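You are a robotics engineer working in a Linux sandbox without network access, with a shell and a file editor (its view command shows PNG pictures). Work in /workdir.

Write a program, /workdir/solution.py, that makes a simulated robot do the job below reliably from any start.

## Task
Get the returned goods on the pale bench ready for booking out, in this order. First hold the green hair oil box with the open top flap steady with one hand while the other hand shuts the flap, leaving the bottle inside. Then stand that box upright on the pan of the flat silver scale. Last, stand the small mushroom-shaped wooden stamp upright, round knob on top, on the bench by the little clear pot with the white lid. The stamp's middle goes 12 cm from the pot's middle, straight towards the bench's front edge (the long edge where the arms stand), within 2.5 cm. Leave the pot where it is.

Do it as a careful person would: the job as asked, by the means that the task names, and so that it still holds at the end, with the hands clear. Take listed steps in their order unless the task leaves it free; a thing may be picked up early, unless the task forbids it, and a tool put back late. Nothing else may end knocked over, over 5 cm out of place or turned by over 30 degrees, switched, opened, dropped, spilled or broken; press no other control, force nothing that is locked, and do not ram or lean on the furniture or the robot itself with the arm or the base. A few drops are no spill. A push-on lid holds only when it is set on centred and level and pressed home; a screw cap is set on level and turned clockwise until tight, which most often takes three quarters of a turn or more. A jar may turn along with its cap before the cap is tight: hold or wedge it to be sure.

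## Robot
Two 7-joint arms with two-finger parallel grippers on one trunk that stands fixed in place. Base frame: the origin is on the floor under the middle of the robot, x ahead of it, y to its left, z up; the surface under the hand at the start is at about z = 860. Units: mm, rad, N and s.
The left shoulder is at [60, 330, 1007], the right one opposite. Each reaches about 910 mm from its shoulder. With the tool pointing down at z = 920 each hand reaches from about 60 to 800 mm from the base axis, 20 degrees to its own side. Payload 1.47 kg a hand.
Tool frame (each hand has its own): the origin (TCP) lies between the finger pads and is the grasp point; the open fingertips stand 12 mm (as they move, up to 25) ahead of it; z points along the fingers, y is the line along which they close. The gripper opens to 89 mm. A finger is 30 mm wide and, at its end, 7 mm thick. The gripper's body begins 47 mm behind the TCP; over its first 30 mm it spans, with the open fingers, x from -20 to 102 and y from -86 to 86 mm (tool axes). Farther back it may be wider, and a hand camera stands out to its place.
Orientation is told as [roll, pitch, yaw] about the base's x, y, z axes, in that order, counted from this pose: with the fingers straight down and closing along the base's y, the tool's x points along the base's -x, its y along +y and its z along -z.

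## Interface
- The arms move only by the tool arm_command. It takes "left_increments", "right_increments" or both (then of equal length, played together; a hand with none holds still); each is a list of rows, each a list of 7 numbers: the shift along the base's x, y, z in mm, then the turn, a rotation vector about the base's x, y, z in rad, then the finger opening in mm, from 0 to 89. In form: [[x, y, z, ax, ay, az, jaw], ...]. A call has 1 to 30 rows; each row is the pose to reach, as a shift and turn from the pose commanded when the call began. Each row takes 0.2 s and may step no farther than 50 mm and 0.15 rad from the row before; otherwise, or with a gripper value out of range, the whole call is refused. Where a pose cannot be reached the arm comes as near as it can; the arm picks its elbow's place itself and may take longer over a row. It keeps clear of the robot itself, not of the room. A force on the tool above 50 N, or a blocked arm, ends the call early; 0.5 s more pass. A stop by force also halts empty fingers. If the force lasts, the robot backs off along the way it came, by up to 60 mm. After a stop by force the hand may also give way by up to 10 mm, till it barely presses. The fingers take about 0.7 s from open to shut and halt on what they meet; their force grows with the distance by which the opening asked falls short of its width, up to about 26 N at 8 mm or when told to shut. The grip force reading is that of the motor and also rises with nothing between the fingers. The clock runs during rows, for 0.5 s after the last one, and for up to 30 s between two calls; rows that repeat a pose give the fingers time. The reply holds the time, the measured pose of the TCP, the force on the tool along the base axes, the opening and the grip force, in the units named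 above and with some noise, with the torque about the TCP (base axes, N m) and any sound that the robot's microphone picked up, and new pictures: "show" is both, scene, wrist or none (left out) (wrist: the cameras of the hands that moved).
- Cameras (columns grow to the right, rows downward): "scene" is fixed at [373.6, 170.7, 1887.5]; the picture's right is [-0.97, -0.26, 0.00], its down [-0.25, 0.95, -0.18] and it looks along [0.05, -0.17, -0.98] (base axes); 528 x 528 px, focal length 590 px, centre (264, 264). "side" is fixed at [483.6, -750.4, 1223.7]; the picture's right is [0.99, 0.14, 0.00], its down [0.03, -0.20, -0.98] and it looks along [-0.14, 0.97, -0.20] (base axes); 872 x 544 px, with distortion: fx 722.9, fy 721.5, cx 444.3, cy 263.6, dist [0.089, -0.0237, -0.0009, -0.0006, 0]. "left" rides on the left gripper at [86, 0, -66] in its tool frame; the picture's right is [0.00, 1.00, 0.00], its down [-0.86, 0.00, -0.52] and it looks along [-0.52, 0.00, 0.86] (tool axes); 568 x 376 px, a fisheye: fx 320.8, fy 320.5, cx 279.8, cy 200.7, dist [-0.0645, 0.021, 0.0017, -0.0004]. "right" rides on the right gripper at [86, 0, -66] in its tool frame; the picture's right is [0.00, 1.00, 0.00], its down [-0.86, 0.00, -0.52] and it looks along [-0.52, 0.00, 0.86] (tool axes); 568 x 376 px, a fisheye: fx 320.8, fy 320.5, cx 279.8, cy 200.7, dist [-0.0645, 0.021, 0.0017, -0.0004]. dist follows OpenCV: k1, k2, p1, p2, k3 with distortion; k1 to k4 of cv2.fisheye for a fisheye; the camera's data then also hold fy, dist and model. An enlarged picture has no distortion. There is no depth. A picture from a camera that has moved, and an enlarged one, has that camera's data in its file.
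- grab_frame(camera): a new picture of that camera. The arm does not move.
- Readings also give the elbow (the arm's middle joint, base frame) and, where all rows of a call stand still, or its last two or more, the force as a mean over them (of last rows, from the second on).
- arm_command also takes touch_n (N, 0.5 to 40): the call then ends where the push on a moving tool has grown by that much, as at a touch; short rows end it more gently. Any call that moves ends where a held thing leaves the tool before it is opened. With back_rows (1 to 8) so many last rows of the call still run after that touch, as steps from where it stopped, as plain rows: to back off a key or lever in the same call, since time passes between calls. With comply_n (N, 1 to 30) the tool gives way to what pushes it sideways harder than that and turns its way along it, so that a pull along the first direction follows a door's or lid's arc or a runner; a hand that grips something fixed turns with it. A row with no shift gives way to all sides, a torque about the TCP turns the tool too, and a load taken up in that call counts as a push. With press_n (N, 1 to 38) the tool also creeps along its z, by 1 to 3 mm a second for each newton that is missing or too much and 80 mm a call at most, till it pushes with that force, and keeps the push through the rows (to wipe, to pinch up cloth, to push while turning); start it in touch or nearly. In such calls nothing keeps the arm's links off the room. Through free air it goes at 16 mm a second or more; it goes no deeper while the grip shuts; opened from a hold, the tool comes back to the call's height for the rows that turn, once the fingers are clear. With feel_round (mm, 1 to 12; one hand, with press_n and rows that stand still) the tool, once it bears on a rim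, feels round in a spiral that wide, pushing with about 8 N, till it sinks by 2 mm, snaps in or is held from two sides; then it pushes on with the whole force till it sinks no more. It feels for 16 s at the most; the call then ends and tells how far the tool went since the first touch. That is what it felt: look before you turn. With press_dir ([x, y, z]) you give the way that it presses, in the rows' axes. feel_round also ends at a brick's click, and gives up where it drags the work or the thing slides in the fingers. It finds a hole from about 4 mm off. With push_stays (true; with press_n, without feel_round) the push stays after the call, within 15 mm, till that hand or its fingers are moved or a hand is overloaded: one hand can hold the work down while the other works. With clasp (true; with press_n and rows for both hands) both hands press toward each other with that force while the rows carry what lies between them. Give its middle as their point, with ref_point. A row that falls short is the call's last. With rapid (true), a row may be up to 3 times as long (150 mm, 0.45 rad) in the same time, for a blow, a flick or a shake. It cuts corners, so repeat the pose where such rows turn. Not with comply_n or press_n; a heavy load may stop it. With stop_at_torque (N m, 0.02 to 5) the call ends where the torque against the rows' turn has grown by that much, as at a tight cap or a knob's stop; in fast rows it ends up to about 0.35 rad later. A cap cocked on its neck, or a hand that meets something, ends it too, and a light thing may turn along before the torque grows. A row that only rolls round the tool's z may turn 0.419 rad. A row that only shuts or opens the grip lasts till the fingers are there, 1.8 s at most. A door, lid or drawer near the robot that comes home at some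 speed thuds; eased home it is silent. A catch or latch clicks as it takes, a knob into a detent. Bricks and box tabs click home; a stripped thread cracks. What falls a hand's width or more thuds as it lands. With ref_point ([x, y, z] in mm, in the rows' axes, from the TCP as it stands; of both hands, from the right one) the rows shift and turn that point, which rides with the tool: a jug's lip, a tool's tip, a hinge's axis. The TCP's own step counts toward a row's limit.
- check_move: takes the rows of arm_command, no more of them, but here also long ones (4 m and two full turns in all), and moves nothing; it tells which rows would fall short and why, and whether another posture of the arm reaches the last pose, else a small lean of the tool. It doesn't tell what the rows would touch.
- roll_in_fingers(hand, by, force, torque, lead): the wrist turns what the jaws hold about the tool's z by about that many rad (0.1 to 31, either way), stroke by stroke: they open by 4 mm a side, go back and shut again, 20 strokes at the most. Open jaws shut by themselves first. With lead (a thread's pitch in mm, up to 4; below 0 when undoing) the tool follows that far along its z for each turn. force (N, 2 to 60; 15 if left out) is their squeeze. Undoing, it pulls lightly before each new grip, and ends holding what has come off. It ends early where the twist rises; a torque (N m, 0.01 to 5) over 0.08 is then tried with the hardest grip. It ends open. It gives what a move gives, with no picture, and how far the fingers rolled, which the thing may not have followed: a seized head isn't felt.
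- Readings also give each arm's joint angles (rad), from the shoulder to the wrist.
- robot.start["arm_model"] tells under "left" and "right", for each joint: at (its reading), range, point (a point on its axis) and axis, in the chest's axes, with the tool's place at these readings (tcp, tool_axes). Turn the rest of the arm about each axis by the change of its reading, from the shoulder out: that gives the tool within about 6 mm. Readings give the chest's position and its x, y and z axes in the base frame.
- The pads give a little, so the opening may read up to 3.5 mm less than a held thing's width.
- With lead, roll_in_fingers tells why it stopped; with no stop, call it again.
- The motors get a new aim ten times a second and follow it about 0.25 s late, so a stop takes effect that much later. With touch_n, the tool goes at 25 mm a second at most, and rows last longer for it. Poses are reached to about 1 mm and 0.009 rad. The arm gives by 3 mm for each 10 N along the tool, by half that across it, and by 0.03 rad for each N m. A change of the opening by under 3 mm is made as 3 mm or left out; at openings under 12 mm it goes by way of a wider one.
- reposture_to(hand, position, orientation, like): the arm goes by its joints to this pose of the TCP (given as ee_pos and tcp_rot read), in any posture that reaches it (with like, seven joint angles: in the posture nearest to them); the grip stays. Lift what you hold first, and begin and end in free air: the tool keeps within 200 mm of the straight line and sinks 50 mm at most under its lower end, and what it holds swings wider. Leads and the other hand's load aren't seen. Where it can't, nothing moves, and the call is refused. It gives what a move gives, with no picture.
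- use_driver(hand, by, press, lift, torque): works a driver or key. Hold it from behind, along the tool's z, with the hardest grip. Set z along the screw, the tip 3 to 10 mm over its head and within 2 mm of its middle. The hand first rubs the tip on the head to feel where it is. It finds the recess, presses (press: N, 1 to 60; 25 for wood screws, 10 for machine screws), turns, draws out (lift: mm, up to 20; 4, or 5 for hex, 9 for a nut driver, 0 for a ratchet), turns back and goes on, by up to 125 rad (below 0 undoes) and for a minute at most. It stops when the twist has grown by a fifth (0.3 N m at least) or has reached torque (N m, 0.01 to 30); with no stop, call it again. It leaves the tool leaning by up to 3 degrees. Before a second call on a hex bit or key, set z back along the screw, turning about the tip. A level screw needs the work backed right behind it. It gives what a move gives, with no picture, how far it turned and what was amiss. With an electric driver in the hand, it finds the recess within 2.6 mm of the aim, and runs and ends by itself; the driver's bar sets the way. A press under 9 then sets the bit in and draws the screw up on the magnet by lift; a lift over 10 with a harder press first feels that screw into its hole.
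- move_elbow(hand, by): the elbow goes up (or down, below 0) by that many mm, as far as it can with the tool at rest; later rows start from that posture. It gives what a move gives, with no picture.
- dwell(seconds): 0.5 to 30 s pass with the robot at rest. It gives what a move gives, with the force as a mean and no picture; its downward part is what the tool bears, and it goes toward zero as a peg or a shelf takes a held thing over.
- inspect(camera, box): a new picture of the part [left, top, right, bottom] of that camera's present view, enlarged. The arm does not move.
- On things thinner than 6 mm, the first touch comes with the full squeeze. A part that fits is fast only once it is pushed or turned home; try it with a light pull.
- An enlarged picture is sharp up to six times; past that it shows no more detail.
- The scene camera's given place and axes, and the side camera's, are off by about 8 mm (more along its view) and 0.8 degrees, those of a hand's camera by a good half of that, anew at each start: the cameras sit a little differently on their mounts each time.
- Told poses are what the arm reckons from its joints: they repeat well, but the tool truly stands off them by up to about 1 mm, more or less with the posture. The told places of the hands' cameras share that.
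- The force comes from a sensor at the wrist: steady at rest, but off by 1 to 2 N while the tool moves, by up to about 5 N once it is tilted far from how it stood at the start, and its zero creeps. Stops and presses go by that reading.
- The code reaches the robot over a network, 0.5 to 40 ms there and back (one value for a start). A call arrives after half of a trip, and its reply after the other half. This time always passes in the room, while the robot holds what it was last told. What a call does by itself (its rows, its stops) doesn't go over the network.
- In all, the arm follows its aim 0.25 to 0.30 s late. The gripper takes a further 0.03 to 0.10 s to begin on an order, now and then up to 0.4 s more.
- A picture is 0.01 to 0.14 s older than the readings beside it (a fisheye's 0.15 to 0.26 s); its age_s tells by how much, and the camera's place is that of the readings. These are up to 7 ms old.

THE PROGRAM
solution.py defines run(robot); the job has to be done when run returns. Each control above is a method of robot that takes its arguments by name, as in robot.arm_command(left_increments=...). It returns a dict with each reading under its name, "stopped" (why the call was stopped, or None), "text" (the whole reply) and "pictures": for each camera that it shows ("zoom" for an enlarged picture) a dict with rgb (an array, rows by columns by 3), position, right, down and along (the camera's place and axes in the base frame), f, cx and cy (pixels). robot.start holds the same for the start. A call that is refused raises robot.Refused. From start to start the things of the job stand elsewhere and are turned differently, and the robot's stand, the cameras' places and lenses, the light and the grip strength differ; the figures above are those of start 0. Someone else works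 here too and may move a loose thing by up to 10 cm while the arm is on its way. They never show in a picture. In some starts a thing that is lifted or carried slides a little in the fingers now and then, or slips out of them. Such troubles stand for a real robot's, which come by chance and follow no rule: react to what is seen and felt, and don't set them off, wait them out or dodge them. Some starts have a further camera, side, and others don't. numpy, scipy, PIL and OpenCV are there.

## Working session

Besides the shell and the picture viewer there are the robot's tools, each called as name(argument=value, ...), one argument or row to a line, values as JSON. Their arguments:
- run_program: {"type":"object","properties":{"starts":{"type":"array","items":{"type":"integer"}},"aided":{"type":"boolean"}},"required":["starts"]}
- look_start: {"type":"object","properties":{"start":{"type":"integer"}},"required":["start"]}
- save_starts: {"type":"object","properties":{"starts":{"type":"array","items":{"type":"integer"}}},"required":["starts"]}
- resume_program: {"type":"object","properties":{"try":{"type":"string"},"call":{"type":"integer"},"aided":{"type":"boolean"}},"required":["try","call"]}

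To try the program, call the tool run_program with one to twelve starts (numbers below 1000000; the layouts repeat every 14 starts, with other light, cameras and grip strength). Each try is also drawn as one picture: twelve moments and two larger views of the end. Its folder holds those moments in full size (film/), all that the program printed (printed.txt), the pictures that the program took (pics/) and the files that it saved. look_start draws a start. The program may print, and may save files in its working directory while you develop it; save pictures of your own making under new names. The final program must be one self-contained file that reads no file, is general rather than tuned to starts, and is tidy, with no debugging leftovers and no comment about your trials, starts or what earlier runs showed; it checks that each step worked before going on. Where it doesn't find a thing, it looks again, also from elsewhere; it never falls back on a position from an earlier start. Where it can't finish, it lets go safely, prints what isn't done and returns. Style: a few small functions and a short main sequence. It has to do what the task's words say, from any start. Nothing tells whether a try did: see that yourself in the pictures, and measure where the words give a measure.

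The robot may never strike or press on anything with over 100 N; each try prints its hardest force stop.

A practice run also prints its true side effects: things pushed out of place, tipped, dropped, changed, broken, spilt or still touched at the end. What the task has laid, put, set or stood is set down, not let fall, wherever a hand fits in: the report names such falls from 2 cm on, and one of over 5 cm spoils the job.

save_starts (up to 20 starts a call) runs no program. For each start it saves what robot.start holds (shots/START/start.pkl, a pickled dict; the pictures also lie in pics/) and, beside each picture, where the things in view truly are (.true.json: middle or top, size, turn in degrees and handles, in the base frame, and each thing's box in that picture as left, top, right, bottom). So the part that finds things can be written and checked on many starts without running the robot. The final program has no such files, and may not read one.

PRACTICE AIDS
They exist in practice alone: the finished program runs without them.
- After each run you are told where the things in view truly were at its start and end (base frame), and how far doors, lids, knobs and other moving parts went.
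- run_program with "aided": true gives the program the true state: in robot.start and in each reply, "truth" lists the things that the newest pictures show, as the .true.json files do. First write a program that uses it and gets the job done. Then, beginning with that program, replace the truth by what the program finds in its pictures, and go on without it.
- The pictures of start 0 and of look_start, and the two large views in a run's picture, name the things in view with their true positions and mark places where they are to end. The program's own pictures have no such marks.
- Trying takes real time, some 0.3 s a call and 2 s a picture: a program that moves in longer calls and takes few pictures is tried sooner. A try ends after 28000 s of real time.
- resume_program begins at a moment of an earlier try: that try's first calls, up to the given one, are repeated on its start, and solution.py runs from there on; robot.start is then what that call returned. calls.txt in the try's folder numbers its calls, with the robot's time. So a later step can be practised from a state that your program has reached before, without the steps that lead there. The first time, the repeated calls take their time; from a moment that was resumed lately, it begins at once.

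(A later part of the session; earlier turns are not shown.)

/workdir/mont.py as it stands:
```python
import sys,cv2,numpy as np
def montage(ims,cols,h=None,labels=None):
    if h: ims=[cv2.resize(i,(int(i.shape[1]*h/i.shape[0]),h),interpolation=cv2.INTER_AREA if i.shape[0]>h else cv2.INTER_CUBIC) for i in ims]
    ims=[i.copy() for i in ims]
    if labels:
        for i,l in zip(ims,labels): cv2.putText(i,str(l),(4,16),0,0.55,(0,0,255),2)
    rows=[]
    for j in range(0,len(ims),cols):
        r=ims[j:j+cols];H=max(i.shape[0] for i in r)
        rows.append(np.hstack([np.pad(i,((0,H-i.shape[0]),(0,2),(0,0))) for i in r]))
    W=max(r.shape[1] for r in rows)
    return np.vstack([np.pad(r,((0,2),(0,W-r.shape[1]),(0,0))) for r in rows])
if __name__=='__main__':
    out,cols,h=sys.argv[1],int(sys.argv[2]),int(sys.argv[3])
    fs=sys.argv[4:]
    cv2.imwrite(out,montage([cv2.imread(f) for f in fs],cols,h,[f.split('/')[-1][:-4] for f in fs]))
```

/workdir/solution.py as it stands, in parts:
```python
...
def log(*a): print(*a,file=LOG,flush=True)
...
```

View /workdir/v/m2.png

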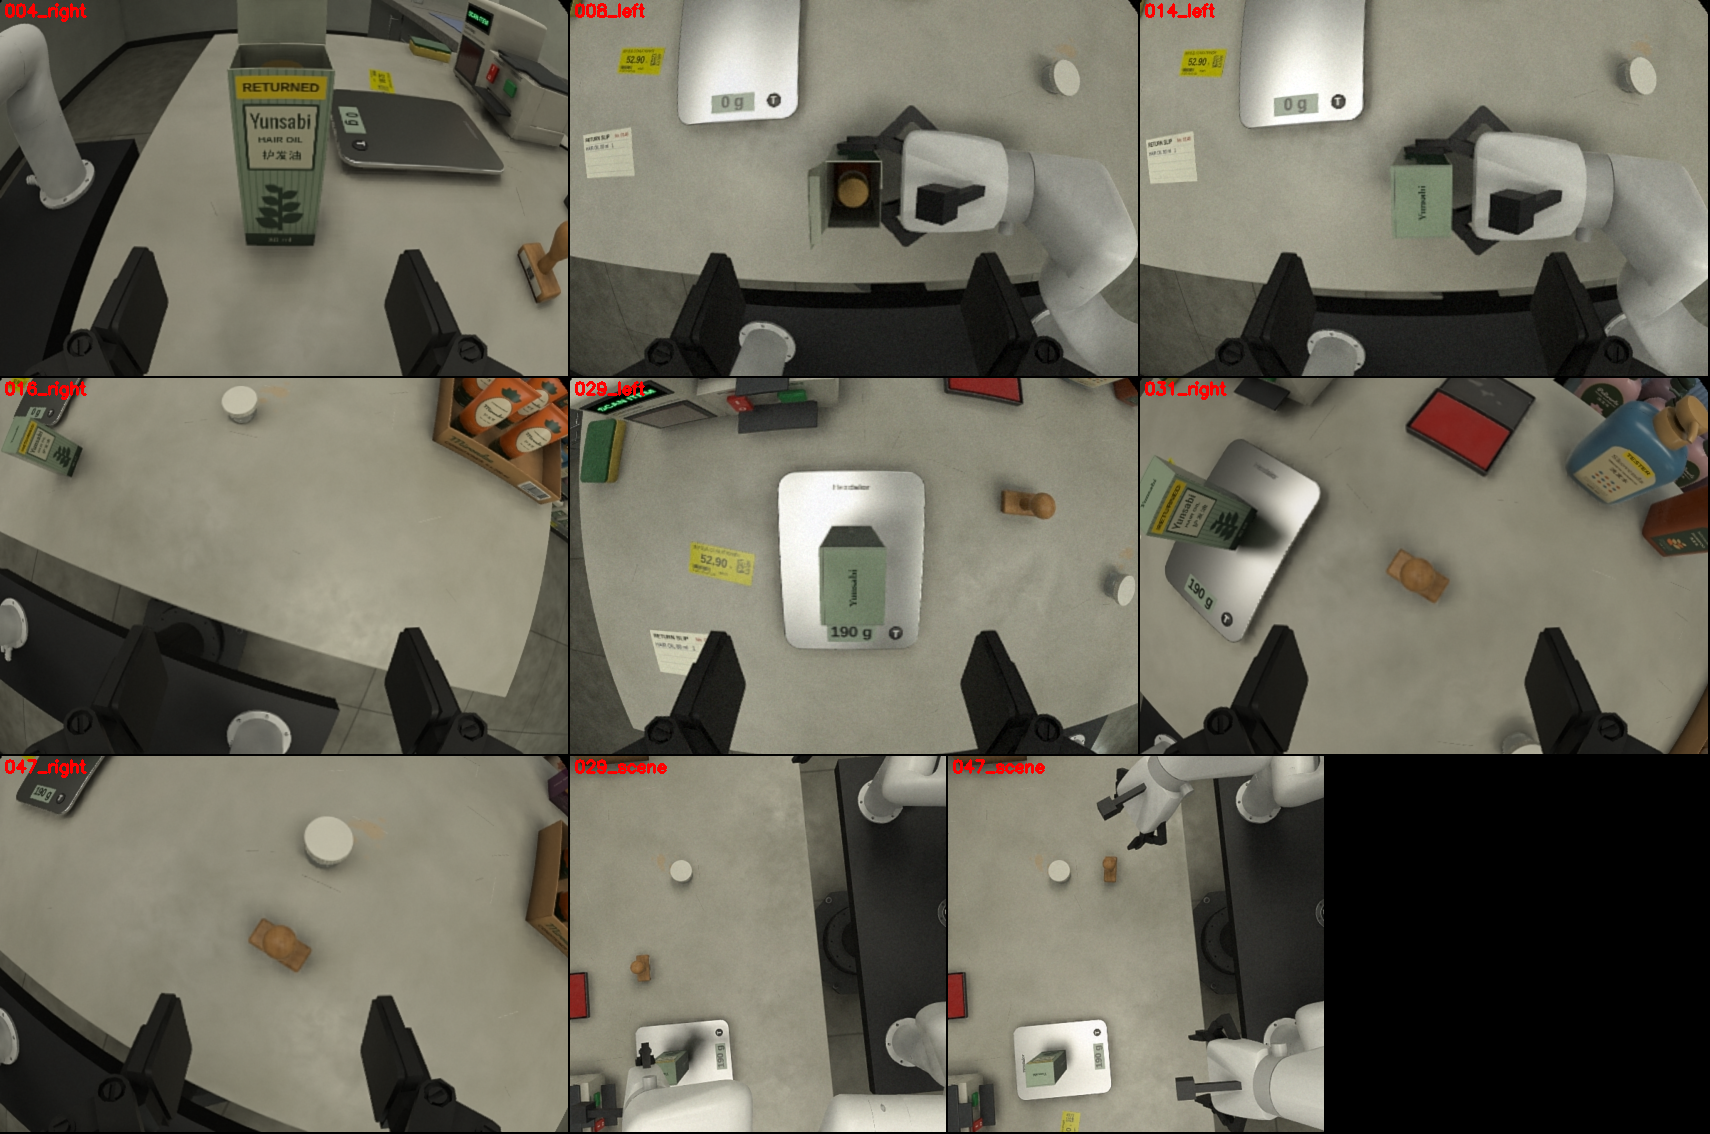

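```bash
cd /workdir && python3 - <<'E'
import pickle,json,glob,numpy as np
for i in range(20):
    s=pickle.load(open(f'shots/{i}/start.pkl','rb'))
    T={}
    for f in glob.glob(f'shots/{i}/pics/*.true.json'):
        for t in json.load(open(f))['things']: T.setdefault(t['name'],t)
    b=np.array(T['returned hair oil box']['centre'][:2]); st=np.array(T['rubber stamp']['centre'][:2])
    print(i,b,'stamp',st,st-b,T['rubber stamp']['yaw'],{k:(p['rgb'].shape[:2],round(p['f']),p.get('model')) for k,p in s['pictures'].items() if k!='right'}, np.round(s['left_ee_pos']),np.round(s['right_ee_pos']))
E
python3 mont.py v/m3.png 4 290 $(for i in 0 3 8 9 ; do ls shots/$i/pics/*{left,right}.png; done)
```

```text
0 [410. 100.] stamp [664.  35.] [254. -65.] -90.0 {'scene': ((528, 528), 590, None), 'left': ((376, 568), 321, 'fisheye'), 'side': ((544, 872), 723, 'radial')} [ 324.  219. 1256.] [ 301. -109. 1283.]
1 [460. 100.] stamp [625. 116.] [165.  16.] -90.0 {'scene': ((528, 528), 521, None), 'left': ((376, 568), 321, 'fisheye'), 'side': ((544, 872), 736, 'radial')} [ 274.  166. 1296.] [ 310.  -85. 1259.]
2 [460. 100.] stamp [733.   8.] [273. -92.] -90.0 {'scene': ((528, 528), 533, None), 'left': ((376, 568), 321, 'fisheye'), 'side': ((544, 872), 715, 'radial')} [ 260.  187. 1253.] [ 378. -102. 1211.]
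3 [410. 100.] stamp [614.  77.] [204. -23.] -90.0 {'scene': ((528, 528), 501, None), 'left': ((376, 568), 321, 'fisheye'), 'side': ((544, 872), 683, 'radial')} [ 317.  231. 1216.] [ 386.  -65. 1166.]
4 [460. 100.] stamp [675.  71.] [215. -29.] -90.0 {'scene': ((528, 528), 598, None), 'left': ((376, 568), 321, 'fisheye'), 'side': ((544, 872), 671, 'radial')} [ 330.  210. 1208.] [ 382.  -86. 1195.]
5 [460. 100.] stamp [729.  99.] [269.  -1.] -90.0 {'scene': ((528, 528), 495, None), 'left': ((376, 568), 321, 'fisheye'), 'side': ((544, 872), 736, 'radial')} [ 383.  259. 1192.] [ 310.  -82. 1263.]
6 [410.  50.] stamp [614.  -3.] [204. -53.] -90.0 {'scene': ((528, 528), 606, None), 'left': ((376, 568), 321, 'fisheye'), 'side': ((544, 872), 680, 'radial')} [ 357.  161. 1234.] [ 306.  -97. 1289.]
7 [460. 100.] stamp [642. 100.] [182.   0.] -90.0 {'scene': ((528, 528), 559, None), 'left': ((376, 568), 321, 'fisheye'), 'side': ((544, 872), 736, 'radial')} [ 255.  195. 1236.] [ 380.  -97. 1190.]
8 [460. 150.] stamp [712.  79.] [252. -71.] -90.0 {'scene': ((528, 528), 581, None), 'left': ((376, 568), 321, 'fisheye'), 'side': ((544, 872), 693, 'radial')} [ 320.  226. 1210.] [ 308.  -86. 1265.]
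9 [410. 100.] stamp [720. 208.] [310. 108.] -90.0 {'scene': ((528, 528), 571, None), 'left': ((376, 568), 321, 'fisheye'), 'side': ((544, 872), 710, 'radial')} [ 301.  250. 1191.] [ 385.  -72. 1196.]
10 [410. 150.] stamp [703. 107.] [293. -43.] -90.0 {'scene': ((528, 528), 587, None), 'left': ((376, 568), 321, 'fisheye'), 'side': ((544, 872), 713, 'radial')} [ 301.  250. 1262.] [ 318.  -43. 1166.]
11 [410. 100.] stamp [706.   6.] [296. -94.] -90.0 {'scene': ((528, 528), 584, None), 'left': ((376, 568), 321, 'fisheye'), 'side': ((544, 872), 687, 'radial')} [ 263.  184. 1288.] [ 374. -118. 1195.]
12 [460. 100.] stamp [715. 109.] [255.   9.] -90.0 {'scene': ((528, 528), 496, None), 'left': ((376, 568), 321, 'fisheye'), 'side': ((544, 872), 736, 'radial')} [ 352.  174. 1254.] [ 374. -117. 1236.]
13 [410. 100.] stamp [614.  86.] [204. -14.] -90.0 {'scene': ((528, 528), 541, None), 'left': ((376, 568), 321, 'fisheye'), 'side': ((544, 872), 736, 'radial')} [ 369.  280. 1191.] [ 384.  -80. 1200.]
14 [410. 100.] stamp [664.  35.] [254. -65.] -90.0 {'scene': ((528, 528), 497, None), 'left': ((376, 568), 321, 'fisheye'), 'side': ((544, 872), 576, 'radial')} [ 342.  191. 1233.] [ 370. -127. 1244.]
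15 [460. 100.] stamp [625. 116.] [165.  16.] -90.0 {'scene': ((528, 528), 549, None), 'left': ((376, 568), 321, 'fisheye'), 'side': ((544, 872), 736, 'radial')} [ 336.  199. 1232.] [ 376. -109. 1220.]
16 [460. 100.] stamp [733.   8.] [273. -92.] -90.0 {'scene': ((528, 528), 504, None), 'left': ((376, 568), 321, 'fisheye'), 'side': ((544, 872), 736, 'radial')} [ 274.  165. 1281.] [ 308.  -88. 1267.]
17 [410. 100.] stamp [614.  77.] [204. -23.] -90.0 {'scene': ((528, 528), 725, None), 'left': ((376, 568), 321, 'fisheye'), 'side': ((544, 872), 687, 'radial')} [ 327.  215. 1285.] [ 373. -118. 1205.]
18 [460. 100.] stamp [675.  71.] [215. -29.] -90.0 {'scene': ((528, 528), 582, None), 'left': ((376, 568), 321, 'fisheye'), 'side': ((544, 872), 736, 'radial')} [ 347.  180. 1253.] [ 309.  -84. 1291.]
19 [460. 100.] stamp [729.  99.] [269.  -1.] -90.0 {'scene': ((528, 528), 508, None), 'left': ((376, 568), 321, 'fisheye'), 'side': ((544, 872), 649, 'radial')} [ 314.  234. 1268.] [ 310.  -80. 1270.]
```

View /workdir/v/m3.png

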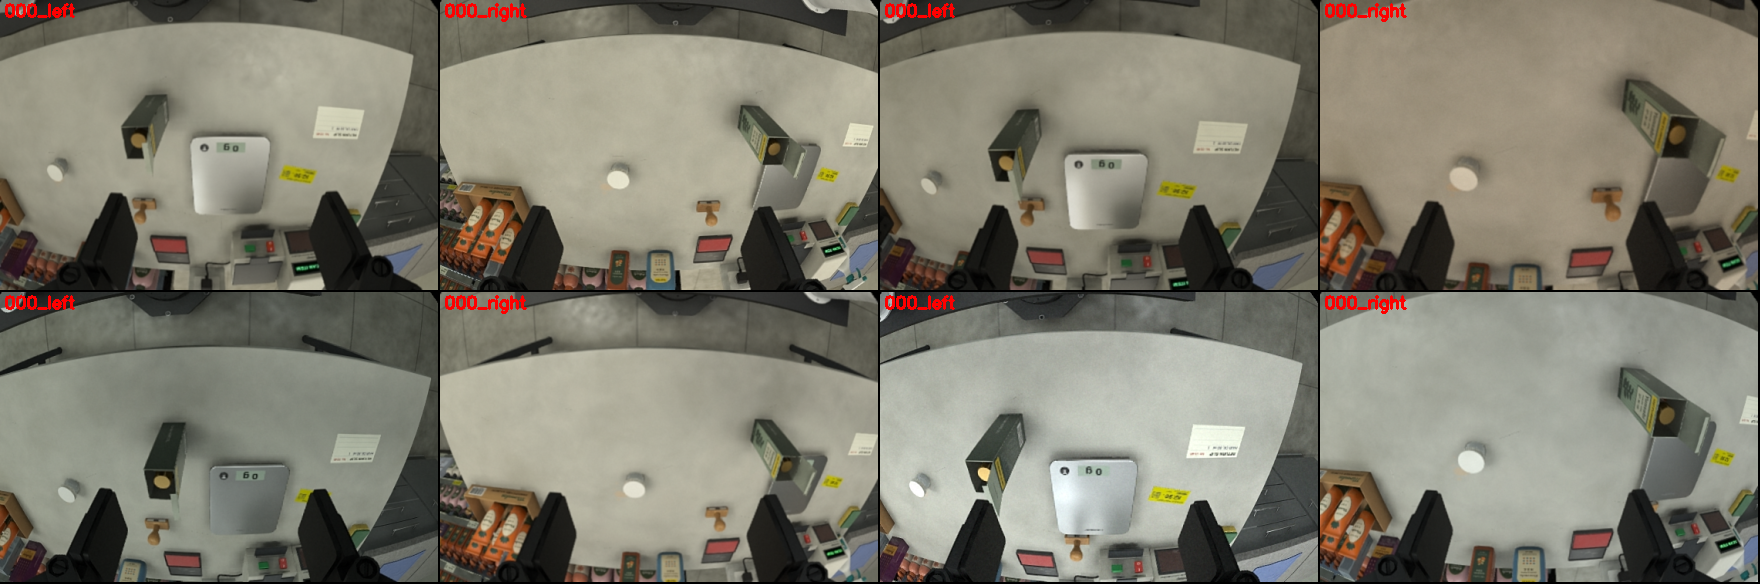

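```bash
cd /workdir && mkdir -p dev && cat > dev/data.py <<'E'
import json,glob,pickle,cv2,numpy as np,os
def load(f):
    p=json.load(open(f[:-4]+'.json')); p['rgb']=cv2.imread(f)[:,:,::-1].copy(); p['file']=f
    return p
def truth(i):
    T={}
    for f in glob.glob(f'/workdir/shots/{i%14}/pics/*.true.json'):
        for t in json.load(open(f))['things']: T.setdefault(t['name'],t)
    b=np.array(T['returned hair oil box']['centre'][:2])
    return dict(box=b,stamp=np.array(T['rubber stamp']['centre'][:2]),scale=b+[170,150],pot=b+[140,-290],edge=b[0]-160)
def shots():
    for i in sorted(int(d.split('/')[-1]) for d in glob.glob('/workdir/shots/*')):
        s=pickle.load(open(f'/workdir/shots/{i}/start.pkl','rb'))
        for k,p in s['pictures'].items():
            p['file']=f'{i}_{k}'; yield i,k,p
E
cat > dev/core0.py <<'E'
import cv2, numpy as np
def project(pic, points):
    rays = np.asarray(points, float) - pic['position']
    x, y, z = (rays @ np.array(pic[axis]) for axis in ('right', 'down', 'along'))
    x, y = x / np.maximum(z, 1), y / np.maximum(z, 1)
    r = np.hypot(x, y) + 1e-9
    gain = 1
    if pic.get('model') == 'fisheye':
        gain = np.arctan(r) / r * np.polyval([*pic['dist'][::-1], 1], np.arctan(r) ** 2)
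    elif 'dist' in pic:
        gain = np.polyval([pic['dist'][1], pic['dist'][0], 1], r ** 2)
    return np.stack([pic['cx'] + pic['f'] * gain * x, pic['cy'] + pic.get('fy', pic['f']) * gain * y], -1) - 0.5
def rect(pic,z,c,half,res):
    a=np.arange(-half,half+res/2,res)
    X,Y=np.meshgrid(c[0]+a,c[1]-a)
    uv=project(pic,np.stack([X,Y,np.full_like(X,z)],-1)).astype(np.float32)
    return cv2.remap(pic['rgb'],uv,None,cv2.INTER_CUBIC)
E
cat > /tmp/a.py <<'E'
import sys; sys.path[:0]=['/workdir/dev','/workdir']
from data import *; from core0 import *; from mont import montage
ims=[]
def grid(im,half,res,step):
    im=im[:,:,::-1].copy()
    for v in np.arange(-(half//step)*step,half+1,step):
        p=int(round((v+half)/res))
        for w in np.arange(-(half//step)*step,half+1,step):
            q=int(round((w+half)/res)); cv2.circle(im,(p,q),2 if v==0 or w==0 else 1,(0,0,255),-1)
    return im
for n in (106,107):
    T=truth(n)
    f=sorted(glob.glob(f'/workdir/runs/006_start{n}/pics/*left.png'))
    ims.append(grid(rect(load(f[-1]),878,T['scale'],130,0.5),130,.5,20))
    ims.append(grid(rect(load(f[1]),1012,T['box'],65,0.25),65,.25,10))
p=load('/workdir/runs/006_start106/pics/004_right.png')
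T=truth(106)
# stamp, vertical plane
s=pickle.load(open('/workdir/shots/0/start.pkl','rb'))['pictures']['side']; T=truth(0)
a=np.arange(-65,65.1,.25); X,Z=np.meshgrid(T['stamp'][0]+a,900-a)
ims.append(grid(cv2.remap(s['rgb'],project(s,np.stack([X,X*0+T['stamp'][1],Z],-1)).astype(np.float32),None,cv2.INTER_CUBIC),65,.25,10))
f=sorted(glob.glob(f'/workdir/runs/006_start106/pics/*right.png'))
ims.append(grid(rect(load(f[-2]),878,truth(106)['stamp'],65,0.25),65,.25,10))
cv2.imwrite('/workdir/v/m.png',montage(ims,3))
E
python3 /tmp/a.py
```

```text
(no output)
```

View /workdir/v/m.png

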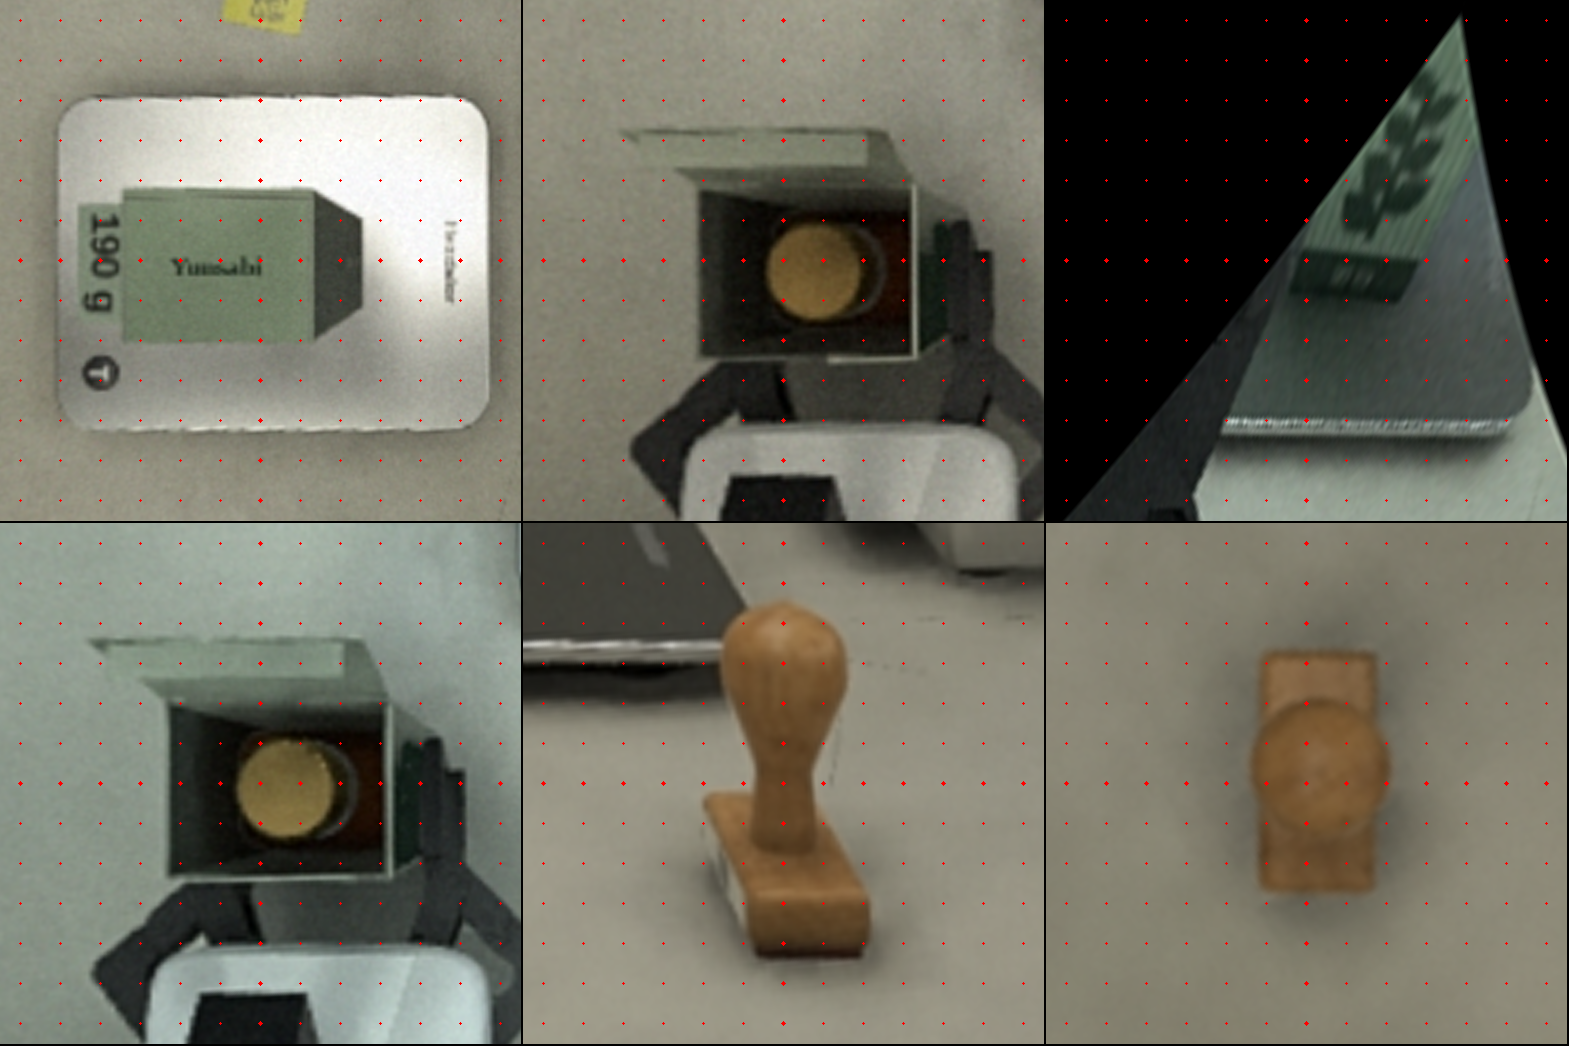

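```bash
cd /workdir && cat > dev/vision.py <<'E'
from collections import namedtuple

import cv2
import numpy as np

# Places on the bench are complex numbers x + iy (mm); a turn is a complex number of length 1.
BENCH = 860.0
BOX_LENGTH, BOX_WIDTH, BOX_HEIGHT = 56.0, 45.0, 152.0
SCALE_LENGTH, SCALE_WIDTH, SCALE_HEIGHT = 220.0, 170.0, 18.0
PAN, DISPLAY, TARE = 18, -84, -86 - 55j
POT_RADIUS, POT_HEIGHT = 25.5, 43.0
KNOB_HEIGHT, KNOB_RADIUS = 61.0, 15.5
PIXEL = 2.0

Thing = namedtuple('Thing', 'at turn state score')


def unit(angle):
    return np.exp(1j * np.asarray(angle, float))


def circle(radius, count=24):
    return radius * unit(np.linspace(0, 2 * np.pi, count + 1))


def rectangle(length, width, rounding=0.0):
    corners = [complex(x * (length / 2 - rounding), y * (width / 2 - rounding)) + rounding * unit(np.pi / 2 * (k + part))
               for k, (x, y) in enumerate([(1, 1), (-1, 1), (-1, -1), (1, -1)]) for part in np.linspace(0, 1, 4)]
    return np.array(corners + corners[:1])


def trace(*lines):
    """Evenly spaced points along the polylines, and the doubled direction of each point's normal."""
    points, normals = [], []
    for line in lines:
        run = np.r_[0, np.cumsum(abs(np.diff(line)) + 1e-9)]
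        spaced = np.interp(np.linspace(0, run[-1], int(run[-1] / PIXEL) + 2), run, line)
        points.append((spaced[1:] + spaced[:-1]) / 2)
        normals.append(-unit(2 * np.angle(np.diff(spaced))))
    return np.concatenate(points), np.concatenate(normals)


def project(pic, at, z):
    """Columns and rows at which a picture shows these points."""
    rays = np.stack([at.real, at.imag, np.full(at.shape, z)], -1) - pic['position']
    x, y, depth = (rays @ np.array(pic[axis]) for axis in ('right', 'down', 'along'))
    slope = (x + 1j * y) / np.maximum(depth, 1)
    r = abs(slope) + 1e-9
    if pic.get('model') == 'fisheye':
        slope *= np.arctan(r) / r * np.polyval([*pic['dist'][::-1], 1], np.arctan(r) ** 2)
    elif 'dist' in pic:
        slope *= np.polyval([pic['dist'][1], pic['dist'][0], 1], r ** 2)
    columns, rows = pic['cx'] + pic['f'] * slope.real, pic['cy'] + pic.get('fy', pic['f']) * slope.imag
    return np.float32(columns - 0.5), np.float32(rows - 0.5)


class View:
    """A picture laid flat on the level plane at height z: its colours relative to the bench, and its edges."""

    def __init__(self, pic, z, centre, radius):
        self.eye, self.eye_z, self.z = complex(*pic['position'][:2]), pic['position'][2], z
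        self.corner = centre - radius * (1 + 1j)
        size = int(2 * radius / PIXEL)
        fine = (np.arange(2 * size) - 0.5) * PIXEL / 2
        image = np.dstack([pic['rgb'], np.ones(pic['rgb'].shape[:2])]).astype(np.float32)
        flat = cv2.remap(image, *project(pic, self.corner + fine + 1j * fine[:, None], z), cv2.INTER_LINEAR)
        flat = cv2.resize(flat, (size, size), interpolation=cv2.INTER_AREA)
        self.seen = cv2.erode(flat[..., 3], np.ones((7, 7))) > 0.99
        pixels = pic['rgb'][::4, ::4].reshape(-1, 3)
        shade = pixels.sum(1)
        bench = np.median(pixels[shade >= np.median(shade)], axis=0)
        self.tint = np.float32(np.log((flat[..., :3] + 15) / (bench + 15)) * self.seen[..., None])
        down, across = np.gradient(cv2.GaussianBlur(self.tint, (0, 0), 0.7), axis=(0, 1))
        squared = (across + 1j * down) ** 2
        energy = abs(squared).mean(2)
        self.edges = squared.mean(2) / (np.maximum(energy, cv2.GaussianBlur(energy, (0, 0), 1.2) * 1.5) + 0.015 ** 2)
        self.edges *= cv2.erode(np.uint8(self.seen), np.ones((7, 7)))

    def cast(self, at, z):
        """Where points at height z appear on this plane."""
        return self.eye + (at - self.eye) * (self.eye_z - self.z) / (self.eye_z - z)

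    def sample(self, layer, at):
        cell = (np.asarray(at) - self.corner) / PIXEL
        rows, columns = (np.clip(np.rint(part).astype(int), 0, len(layer) - 1) for part in (cell.imag, cell.real))
        return layer[rows, columns]

    def colour(self, at):
        """Median brightness, greenness and redness at these places."""
        red, green, blue = np.median(self.sample(self.tint, at), axis=0)
        return (red + green + blue) / 3, green - max(red, blue), red - blue

    def support(self, *lines):
        """How well the picture's edges follow these polylines, up to 1."""
        points, normals = trace(*lines)
        return np.mean(self.sample(self.edges, points) * normals.conj()).real

    def outlines(self, lines, angles, count=8):
        """The places and turns at which these polylines fit the edges best."""
        points, normals = trace(*lines)
        reach = int(abs(points).max() / PIXEL) + 2
        parts = [np.float32(self.edges.real), np.float32(self.edges.imag)]
        best, turns = np.zeros(self.seen.shape), np.ones(self.seen.shape, complex)
        for turn in unit(angles):
            cells = points * turn / PIXEL + reach * (1 + 1j)
            kernel = np.zeros((2 * reach + 1,) * 2, complex)
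            np.add.at(kernel, (np.rint(cells.imag).astype(int), np.rint(cells.real).astype(int)), normals * turn ** 2)
            fit = sum(cv2.filter2D(part, -1, np.float32(weights), borderType=cv2.BORDER_CONSTANT)
                      for part, weights in zip(parts, (kernel.real, kernel.imag))) / len(points)
            turns[fit > best] = turn
            best = np.maximum(best, fit)
        rows, columns = np.nonzero((best == cv2.dilate(best, np.ones((7, 7)))) & (best > 0.2))
        order = np.argsort(-best[rows, columns])[:count]
        return [Thing(self.corner + PIXEL * complex(c, r), turns[r, c], None, best[r, c])
                for r, c in zip(rows[order], columns[order])]
E
cat > /tmp/a.py <<'E'
import sys,time; sys.path[:0]=['/workdir/dev','/workdir']
from data import *; from vision import *
C=lambda p:complex(*p)
def rep(name,cands,t,extra):
    d=[abs(c.at-t) for c in cands]
    if not d or min(d)>30: return f'{name} NONE({cands[0].score:.2f})' if d else f'{name} none'
    k=[i for i,x in enumerate(d) if x<30][0]; c=cands[k]
    o=max([x.score for x,dd in zip(cands,d) if dd>30],default=0)
    e=c.at-t
    return f'{name} #{k} {c.score:.2f}/{o:.2f} ({e.real:.0f},{e.imag:.0f},{(np.degrees(np.angle(c.turn))+90)%180-90:.0f}) {extra(c)}'
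f=lambda t:'['+' '.join('%.2f'%x for x in t)+']'
for i,k,p in shots():
    if k=='side' or i>9: continue
    T=truth(i); t0=time.process_time()
    v=View(p,1012,550,400)
    a=rep('box',v.outlines([rectangle(56,45)],np.radians(np.arange(0,180,4))),C(T['box']),lambda c:f(v.colour(v.cast(c.at+circle(6),1004))))
    v=View(p,878,550,450)
    b=rep('scale',v.outlines([rectangle(220,170,22)],np.radians(np.arange(0,180,2))),C(T['scale']),lambda c:'')
    v=View(p,903,550,400)
    c=rep('pot',v.outlines([circle(25.5)],[0]),C(T['pot']),lambda c:f(v.colour(c.at+circle(15))))
    print(i,k[0],a,b,c,'%.1f'%(time.process_time()-t0))
E
python3 /tmp/a.py
```

```text
0 s box #0 0.68/0.51 (8,12,0) [0.29 0.00 0.19] scale #0 0.95/0.51 (12,10,0)  pot #0 0.91/0.42 (6,8,0) [0.18 -0.01 -0.01] 2.1
0 r box #1 0.70/0.70 (4,2,0) [-0.68 -0.18 0.60] scale #0 0.54/0.36 (6,4,0)  pot #0 0.88/0.45 (2,-4,0) [0.25 -0.02 -0.03] 2.0
0 l box #4 0.49/0.57 (-2,2,0) [-0.40 -0.17 0.56] scale #0 0.75/0.40 (-6,0,0)  pot #0 0.91/0.44 (-4,0,0) [0.22 -0.02 -0.02] 2.0
1 s box #0 0.52/0.51 (0,-20,0) [0.12 -0.13 0.51] scale #0 0.68/0.44 (2,-24,0)  pot #0 0.95/0.41 (-2,-20,0) [0.24 -0.01 -0.02] 2.1
1 r box #0 0.62/0.59 (2,4,0) [-0.86 -0.17 0.56] scale #0 0.43/0.38 (4,2,-2)  pot #0 0.87/0.47 (4,-2,0) [0.26 -0.02 -0.03] 2.0
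1 l box #0 0.62/0.60 (-6,4,0) [-0.19 -0.16 0.56] scale #0 0.84/0.48 (-6,4,0)  pot #0 0.90/0.43 (-6,12,0) [0.31 -0.01 -0.02] 2.0
2 s box #0 0.57/0.52 (2,12,0) [0.02 -0.18 0.60] scale #0 0.70/0.45 (6,10,0)  pot #0 0.96/0.45 (0,14,0) [0.24 -0.01 -0.02] 2.1
2 r box #1 0.63/0.65 (6,2,0) [-0.80 -0.16 0.57] scale #0 0.53/0.37 (4,0,2)  pot #0 0.93/0.43 (6,0,0) [0.26 -0.02 -0.02] 2.1
2 l box #0 0.67/0.56 (-6,8,0) [0.18 -0.15 0.51] scale #0 0.80/0.43 (-4,6,0)  pot #0 0.92/0.45 (-4,10,0) [0.28 -0.02 -0.02] 2.1
3 s box #0 0.64/0.58 (-2,6,0) [-0.76 -0.19 0.65] scale #0 0.68/0.46 (-4,2,0)  pot #0 0.94/0.45 (-2,6,0) [0.22 -0.01 -0.01] 2.1
3 r box #0 0.67/0.61 (2,2,0) [-0.67 -0.17 0.57] scale #1 0.43/0.45 (-2,-2,-2)  pot #0 0.92/0.49 (-2,0,0) [0.26 -0.02 -0.02] 2.1
3 l box #5 0.51/0.58 (2,4,0) [-0.27 -0.17 0.58] scale #0 0.65/0.39 (2,2,0)  pot #0 0.92/0.45 (2,8,0) [0.23 -0.00 -0.01] 2.1
4 s box #0 0.56/0.54 (-2,-2,0) [0.18 -0.14 0.50] scale #0 0.71/0.42 (-2,-6,0)  pot #0 0.91/0.48 (-6,2,0) [0.19 0.00 -0.00] 2.0
4 r box #0 0.61/0.60 (-2,10,0) [-0.78 -0.17 0.61] scale #0 0.51/0.36 (-10,12,0)  pot #0 0.92/0.44 (-4,10,0) [0.22 -0.03 -0.03] 2.1
4 l box #5 0.48/0.61 (0,-2,0) [0.04 -0.10 0.41] scale #0 0.79/0.41 (-4,0,0)  pot #0 0.88/0.50 (2,-4,0) [0.20 -0.05 -0.03] 2.0
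5 s box #0 0.57/0.51 (-10,-12,0) [0.37 -0.06 -0.06] scale #0 0.75/0.41 (-14,-14,0)  pot #0 0.93/0.44 (-10,-12,0) [0.22 -0.01 -0.01] 2.1
5 r box #3 0.58/0.62 (-4,-4,0) [-0.77 -0.17 0.57] scale #0 0.51/0.37 (-4,-6,0)  pot #0 0.91/0.48 (0,-4,0) [0.27 -0.02 -0.02] 2.1
5 l box #0 0.57/0.57 (8,-4,0) [-0.49 -0.05 0.12] scale #0 0.78/0.41 (2,-2,0)  pot #0 0.83/0.50 (10,-12,0) [0.28 -0.01 -0.02] 1.9
6 s box #0 0.63/0.60 (2,0,0) [-0.55 -0.21 0.60] scale #0 0.73/0.42 (4,0,0)  pot #0 0.92/0.42 (2,-4,0) [0.24 -0.00 -0.01] 2.0
6 r box #3 0.60/0.63 (0,2,0) [-0.57 -0.18 0.56] scale #0 0.57/0.35 (-2,0,0)  pot #0 0.92/0.47 (-2,2,0) [0.27 -0.02 -0.02] 2.0
6 l box #5 0.52/0.60 (-2,2,0) [-0.55 -0.18 0.56] scale #0 0.75/0.42 (-4,0,0)  pot #0 0.95/0.46 (-2,2,0) [0.24 -0.01 -0.01] 2.0
7 s box #0 0.78/0.62 (10,10,0) [0.43 0.02 0.08] scale #0 0.90/0.46 (14,14,0)  pot #0 0.92/0.43 (16,8,0) [0.19 -0.01 -0.01] 1.9
7 r box #3 0.55/0.58 (-6,-2,0) [-0.78 -0.16 0.58] scale #0 0.59/0.35 (-14,-6,0)  pot #0 0.91/0.41 (-8,4,0) [0.29 -0.02 -0.02] 1.9
7 l box #1 0.59/0.60 (-8,2,0) [0.30 -0.08 0.38] scale #0 0.81/0.42 (-8,0,0)  pot #0 0.90/0.51 (-8,4,0) [0.28 -0.02 -0.03] 2.1
8 s box #0 0.51/0.48 (10,6,0) [-0.11 -0.02 0.40] scale #0 0.66/0.43 (8,-4,0)  pot #0 0.45/0.41 (4,10,0) [0.05 -0.07 -0.07] 2.0
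8 r box #3 0.58/0.62 (0,6,0) [-0.84 -0.17 0.59] scale #0 0.46/0.34 (4,8,0)  pot #0 0.92/0.49 (-4,4,0) [0.25 -0.03 -0.03] 2.1
8 l box #0 0.68/0.61 (-4,-2,0) [-0.14 -0.15 0.53] scale #0 0.83/0.44 (-2,-2,0)  pot #0 0.89/0.48 (-2,-2,0) [0.31 -0.02 -0.03] 2.0
9 s box #0 0.78/0.52 (-2,-6,0) [0.43 -0.03 -0.03] scale #0 0.80/0.41 (-2,-4,0)  pot #0 0.93/0.44 (2,-8,0) [0.23 -0.01 -0.01] 1.9
9 r box NONE(0.64) scale #0 0.52/0.44 (-10,-8,0)  pot #0 0.94/0.49 (-2,0,0) [0.29 -0.02 -0.03] 1.9
9 l box #2 0.58/0.61 (4,-6,0) [0.03 -0.15 0.50] scale #0 0.74/0.37 (4,-4,0)  pot #0 0.86/0.46 (4,-10,0) [0.28 -0.05 -0.02] 2.0
```

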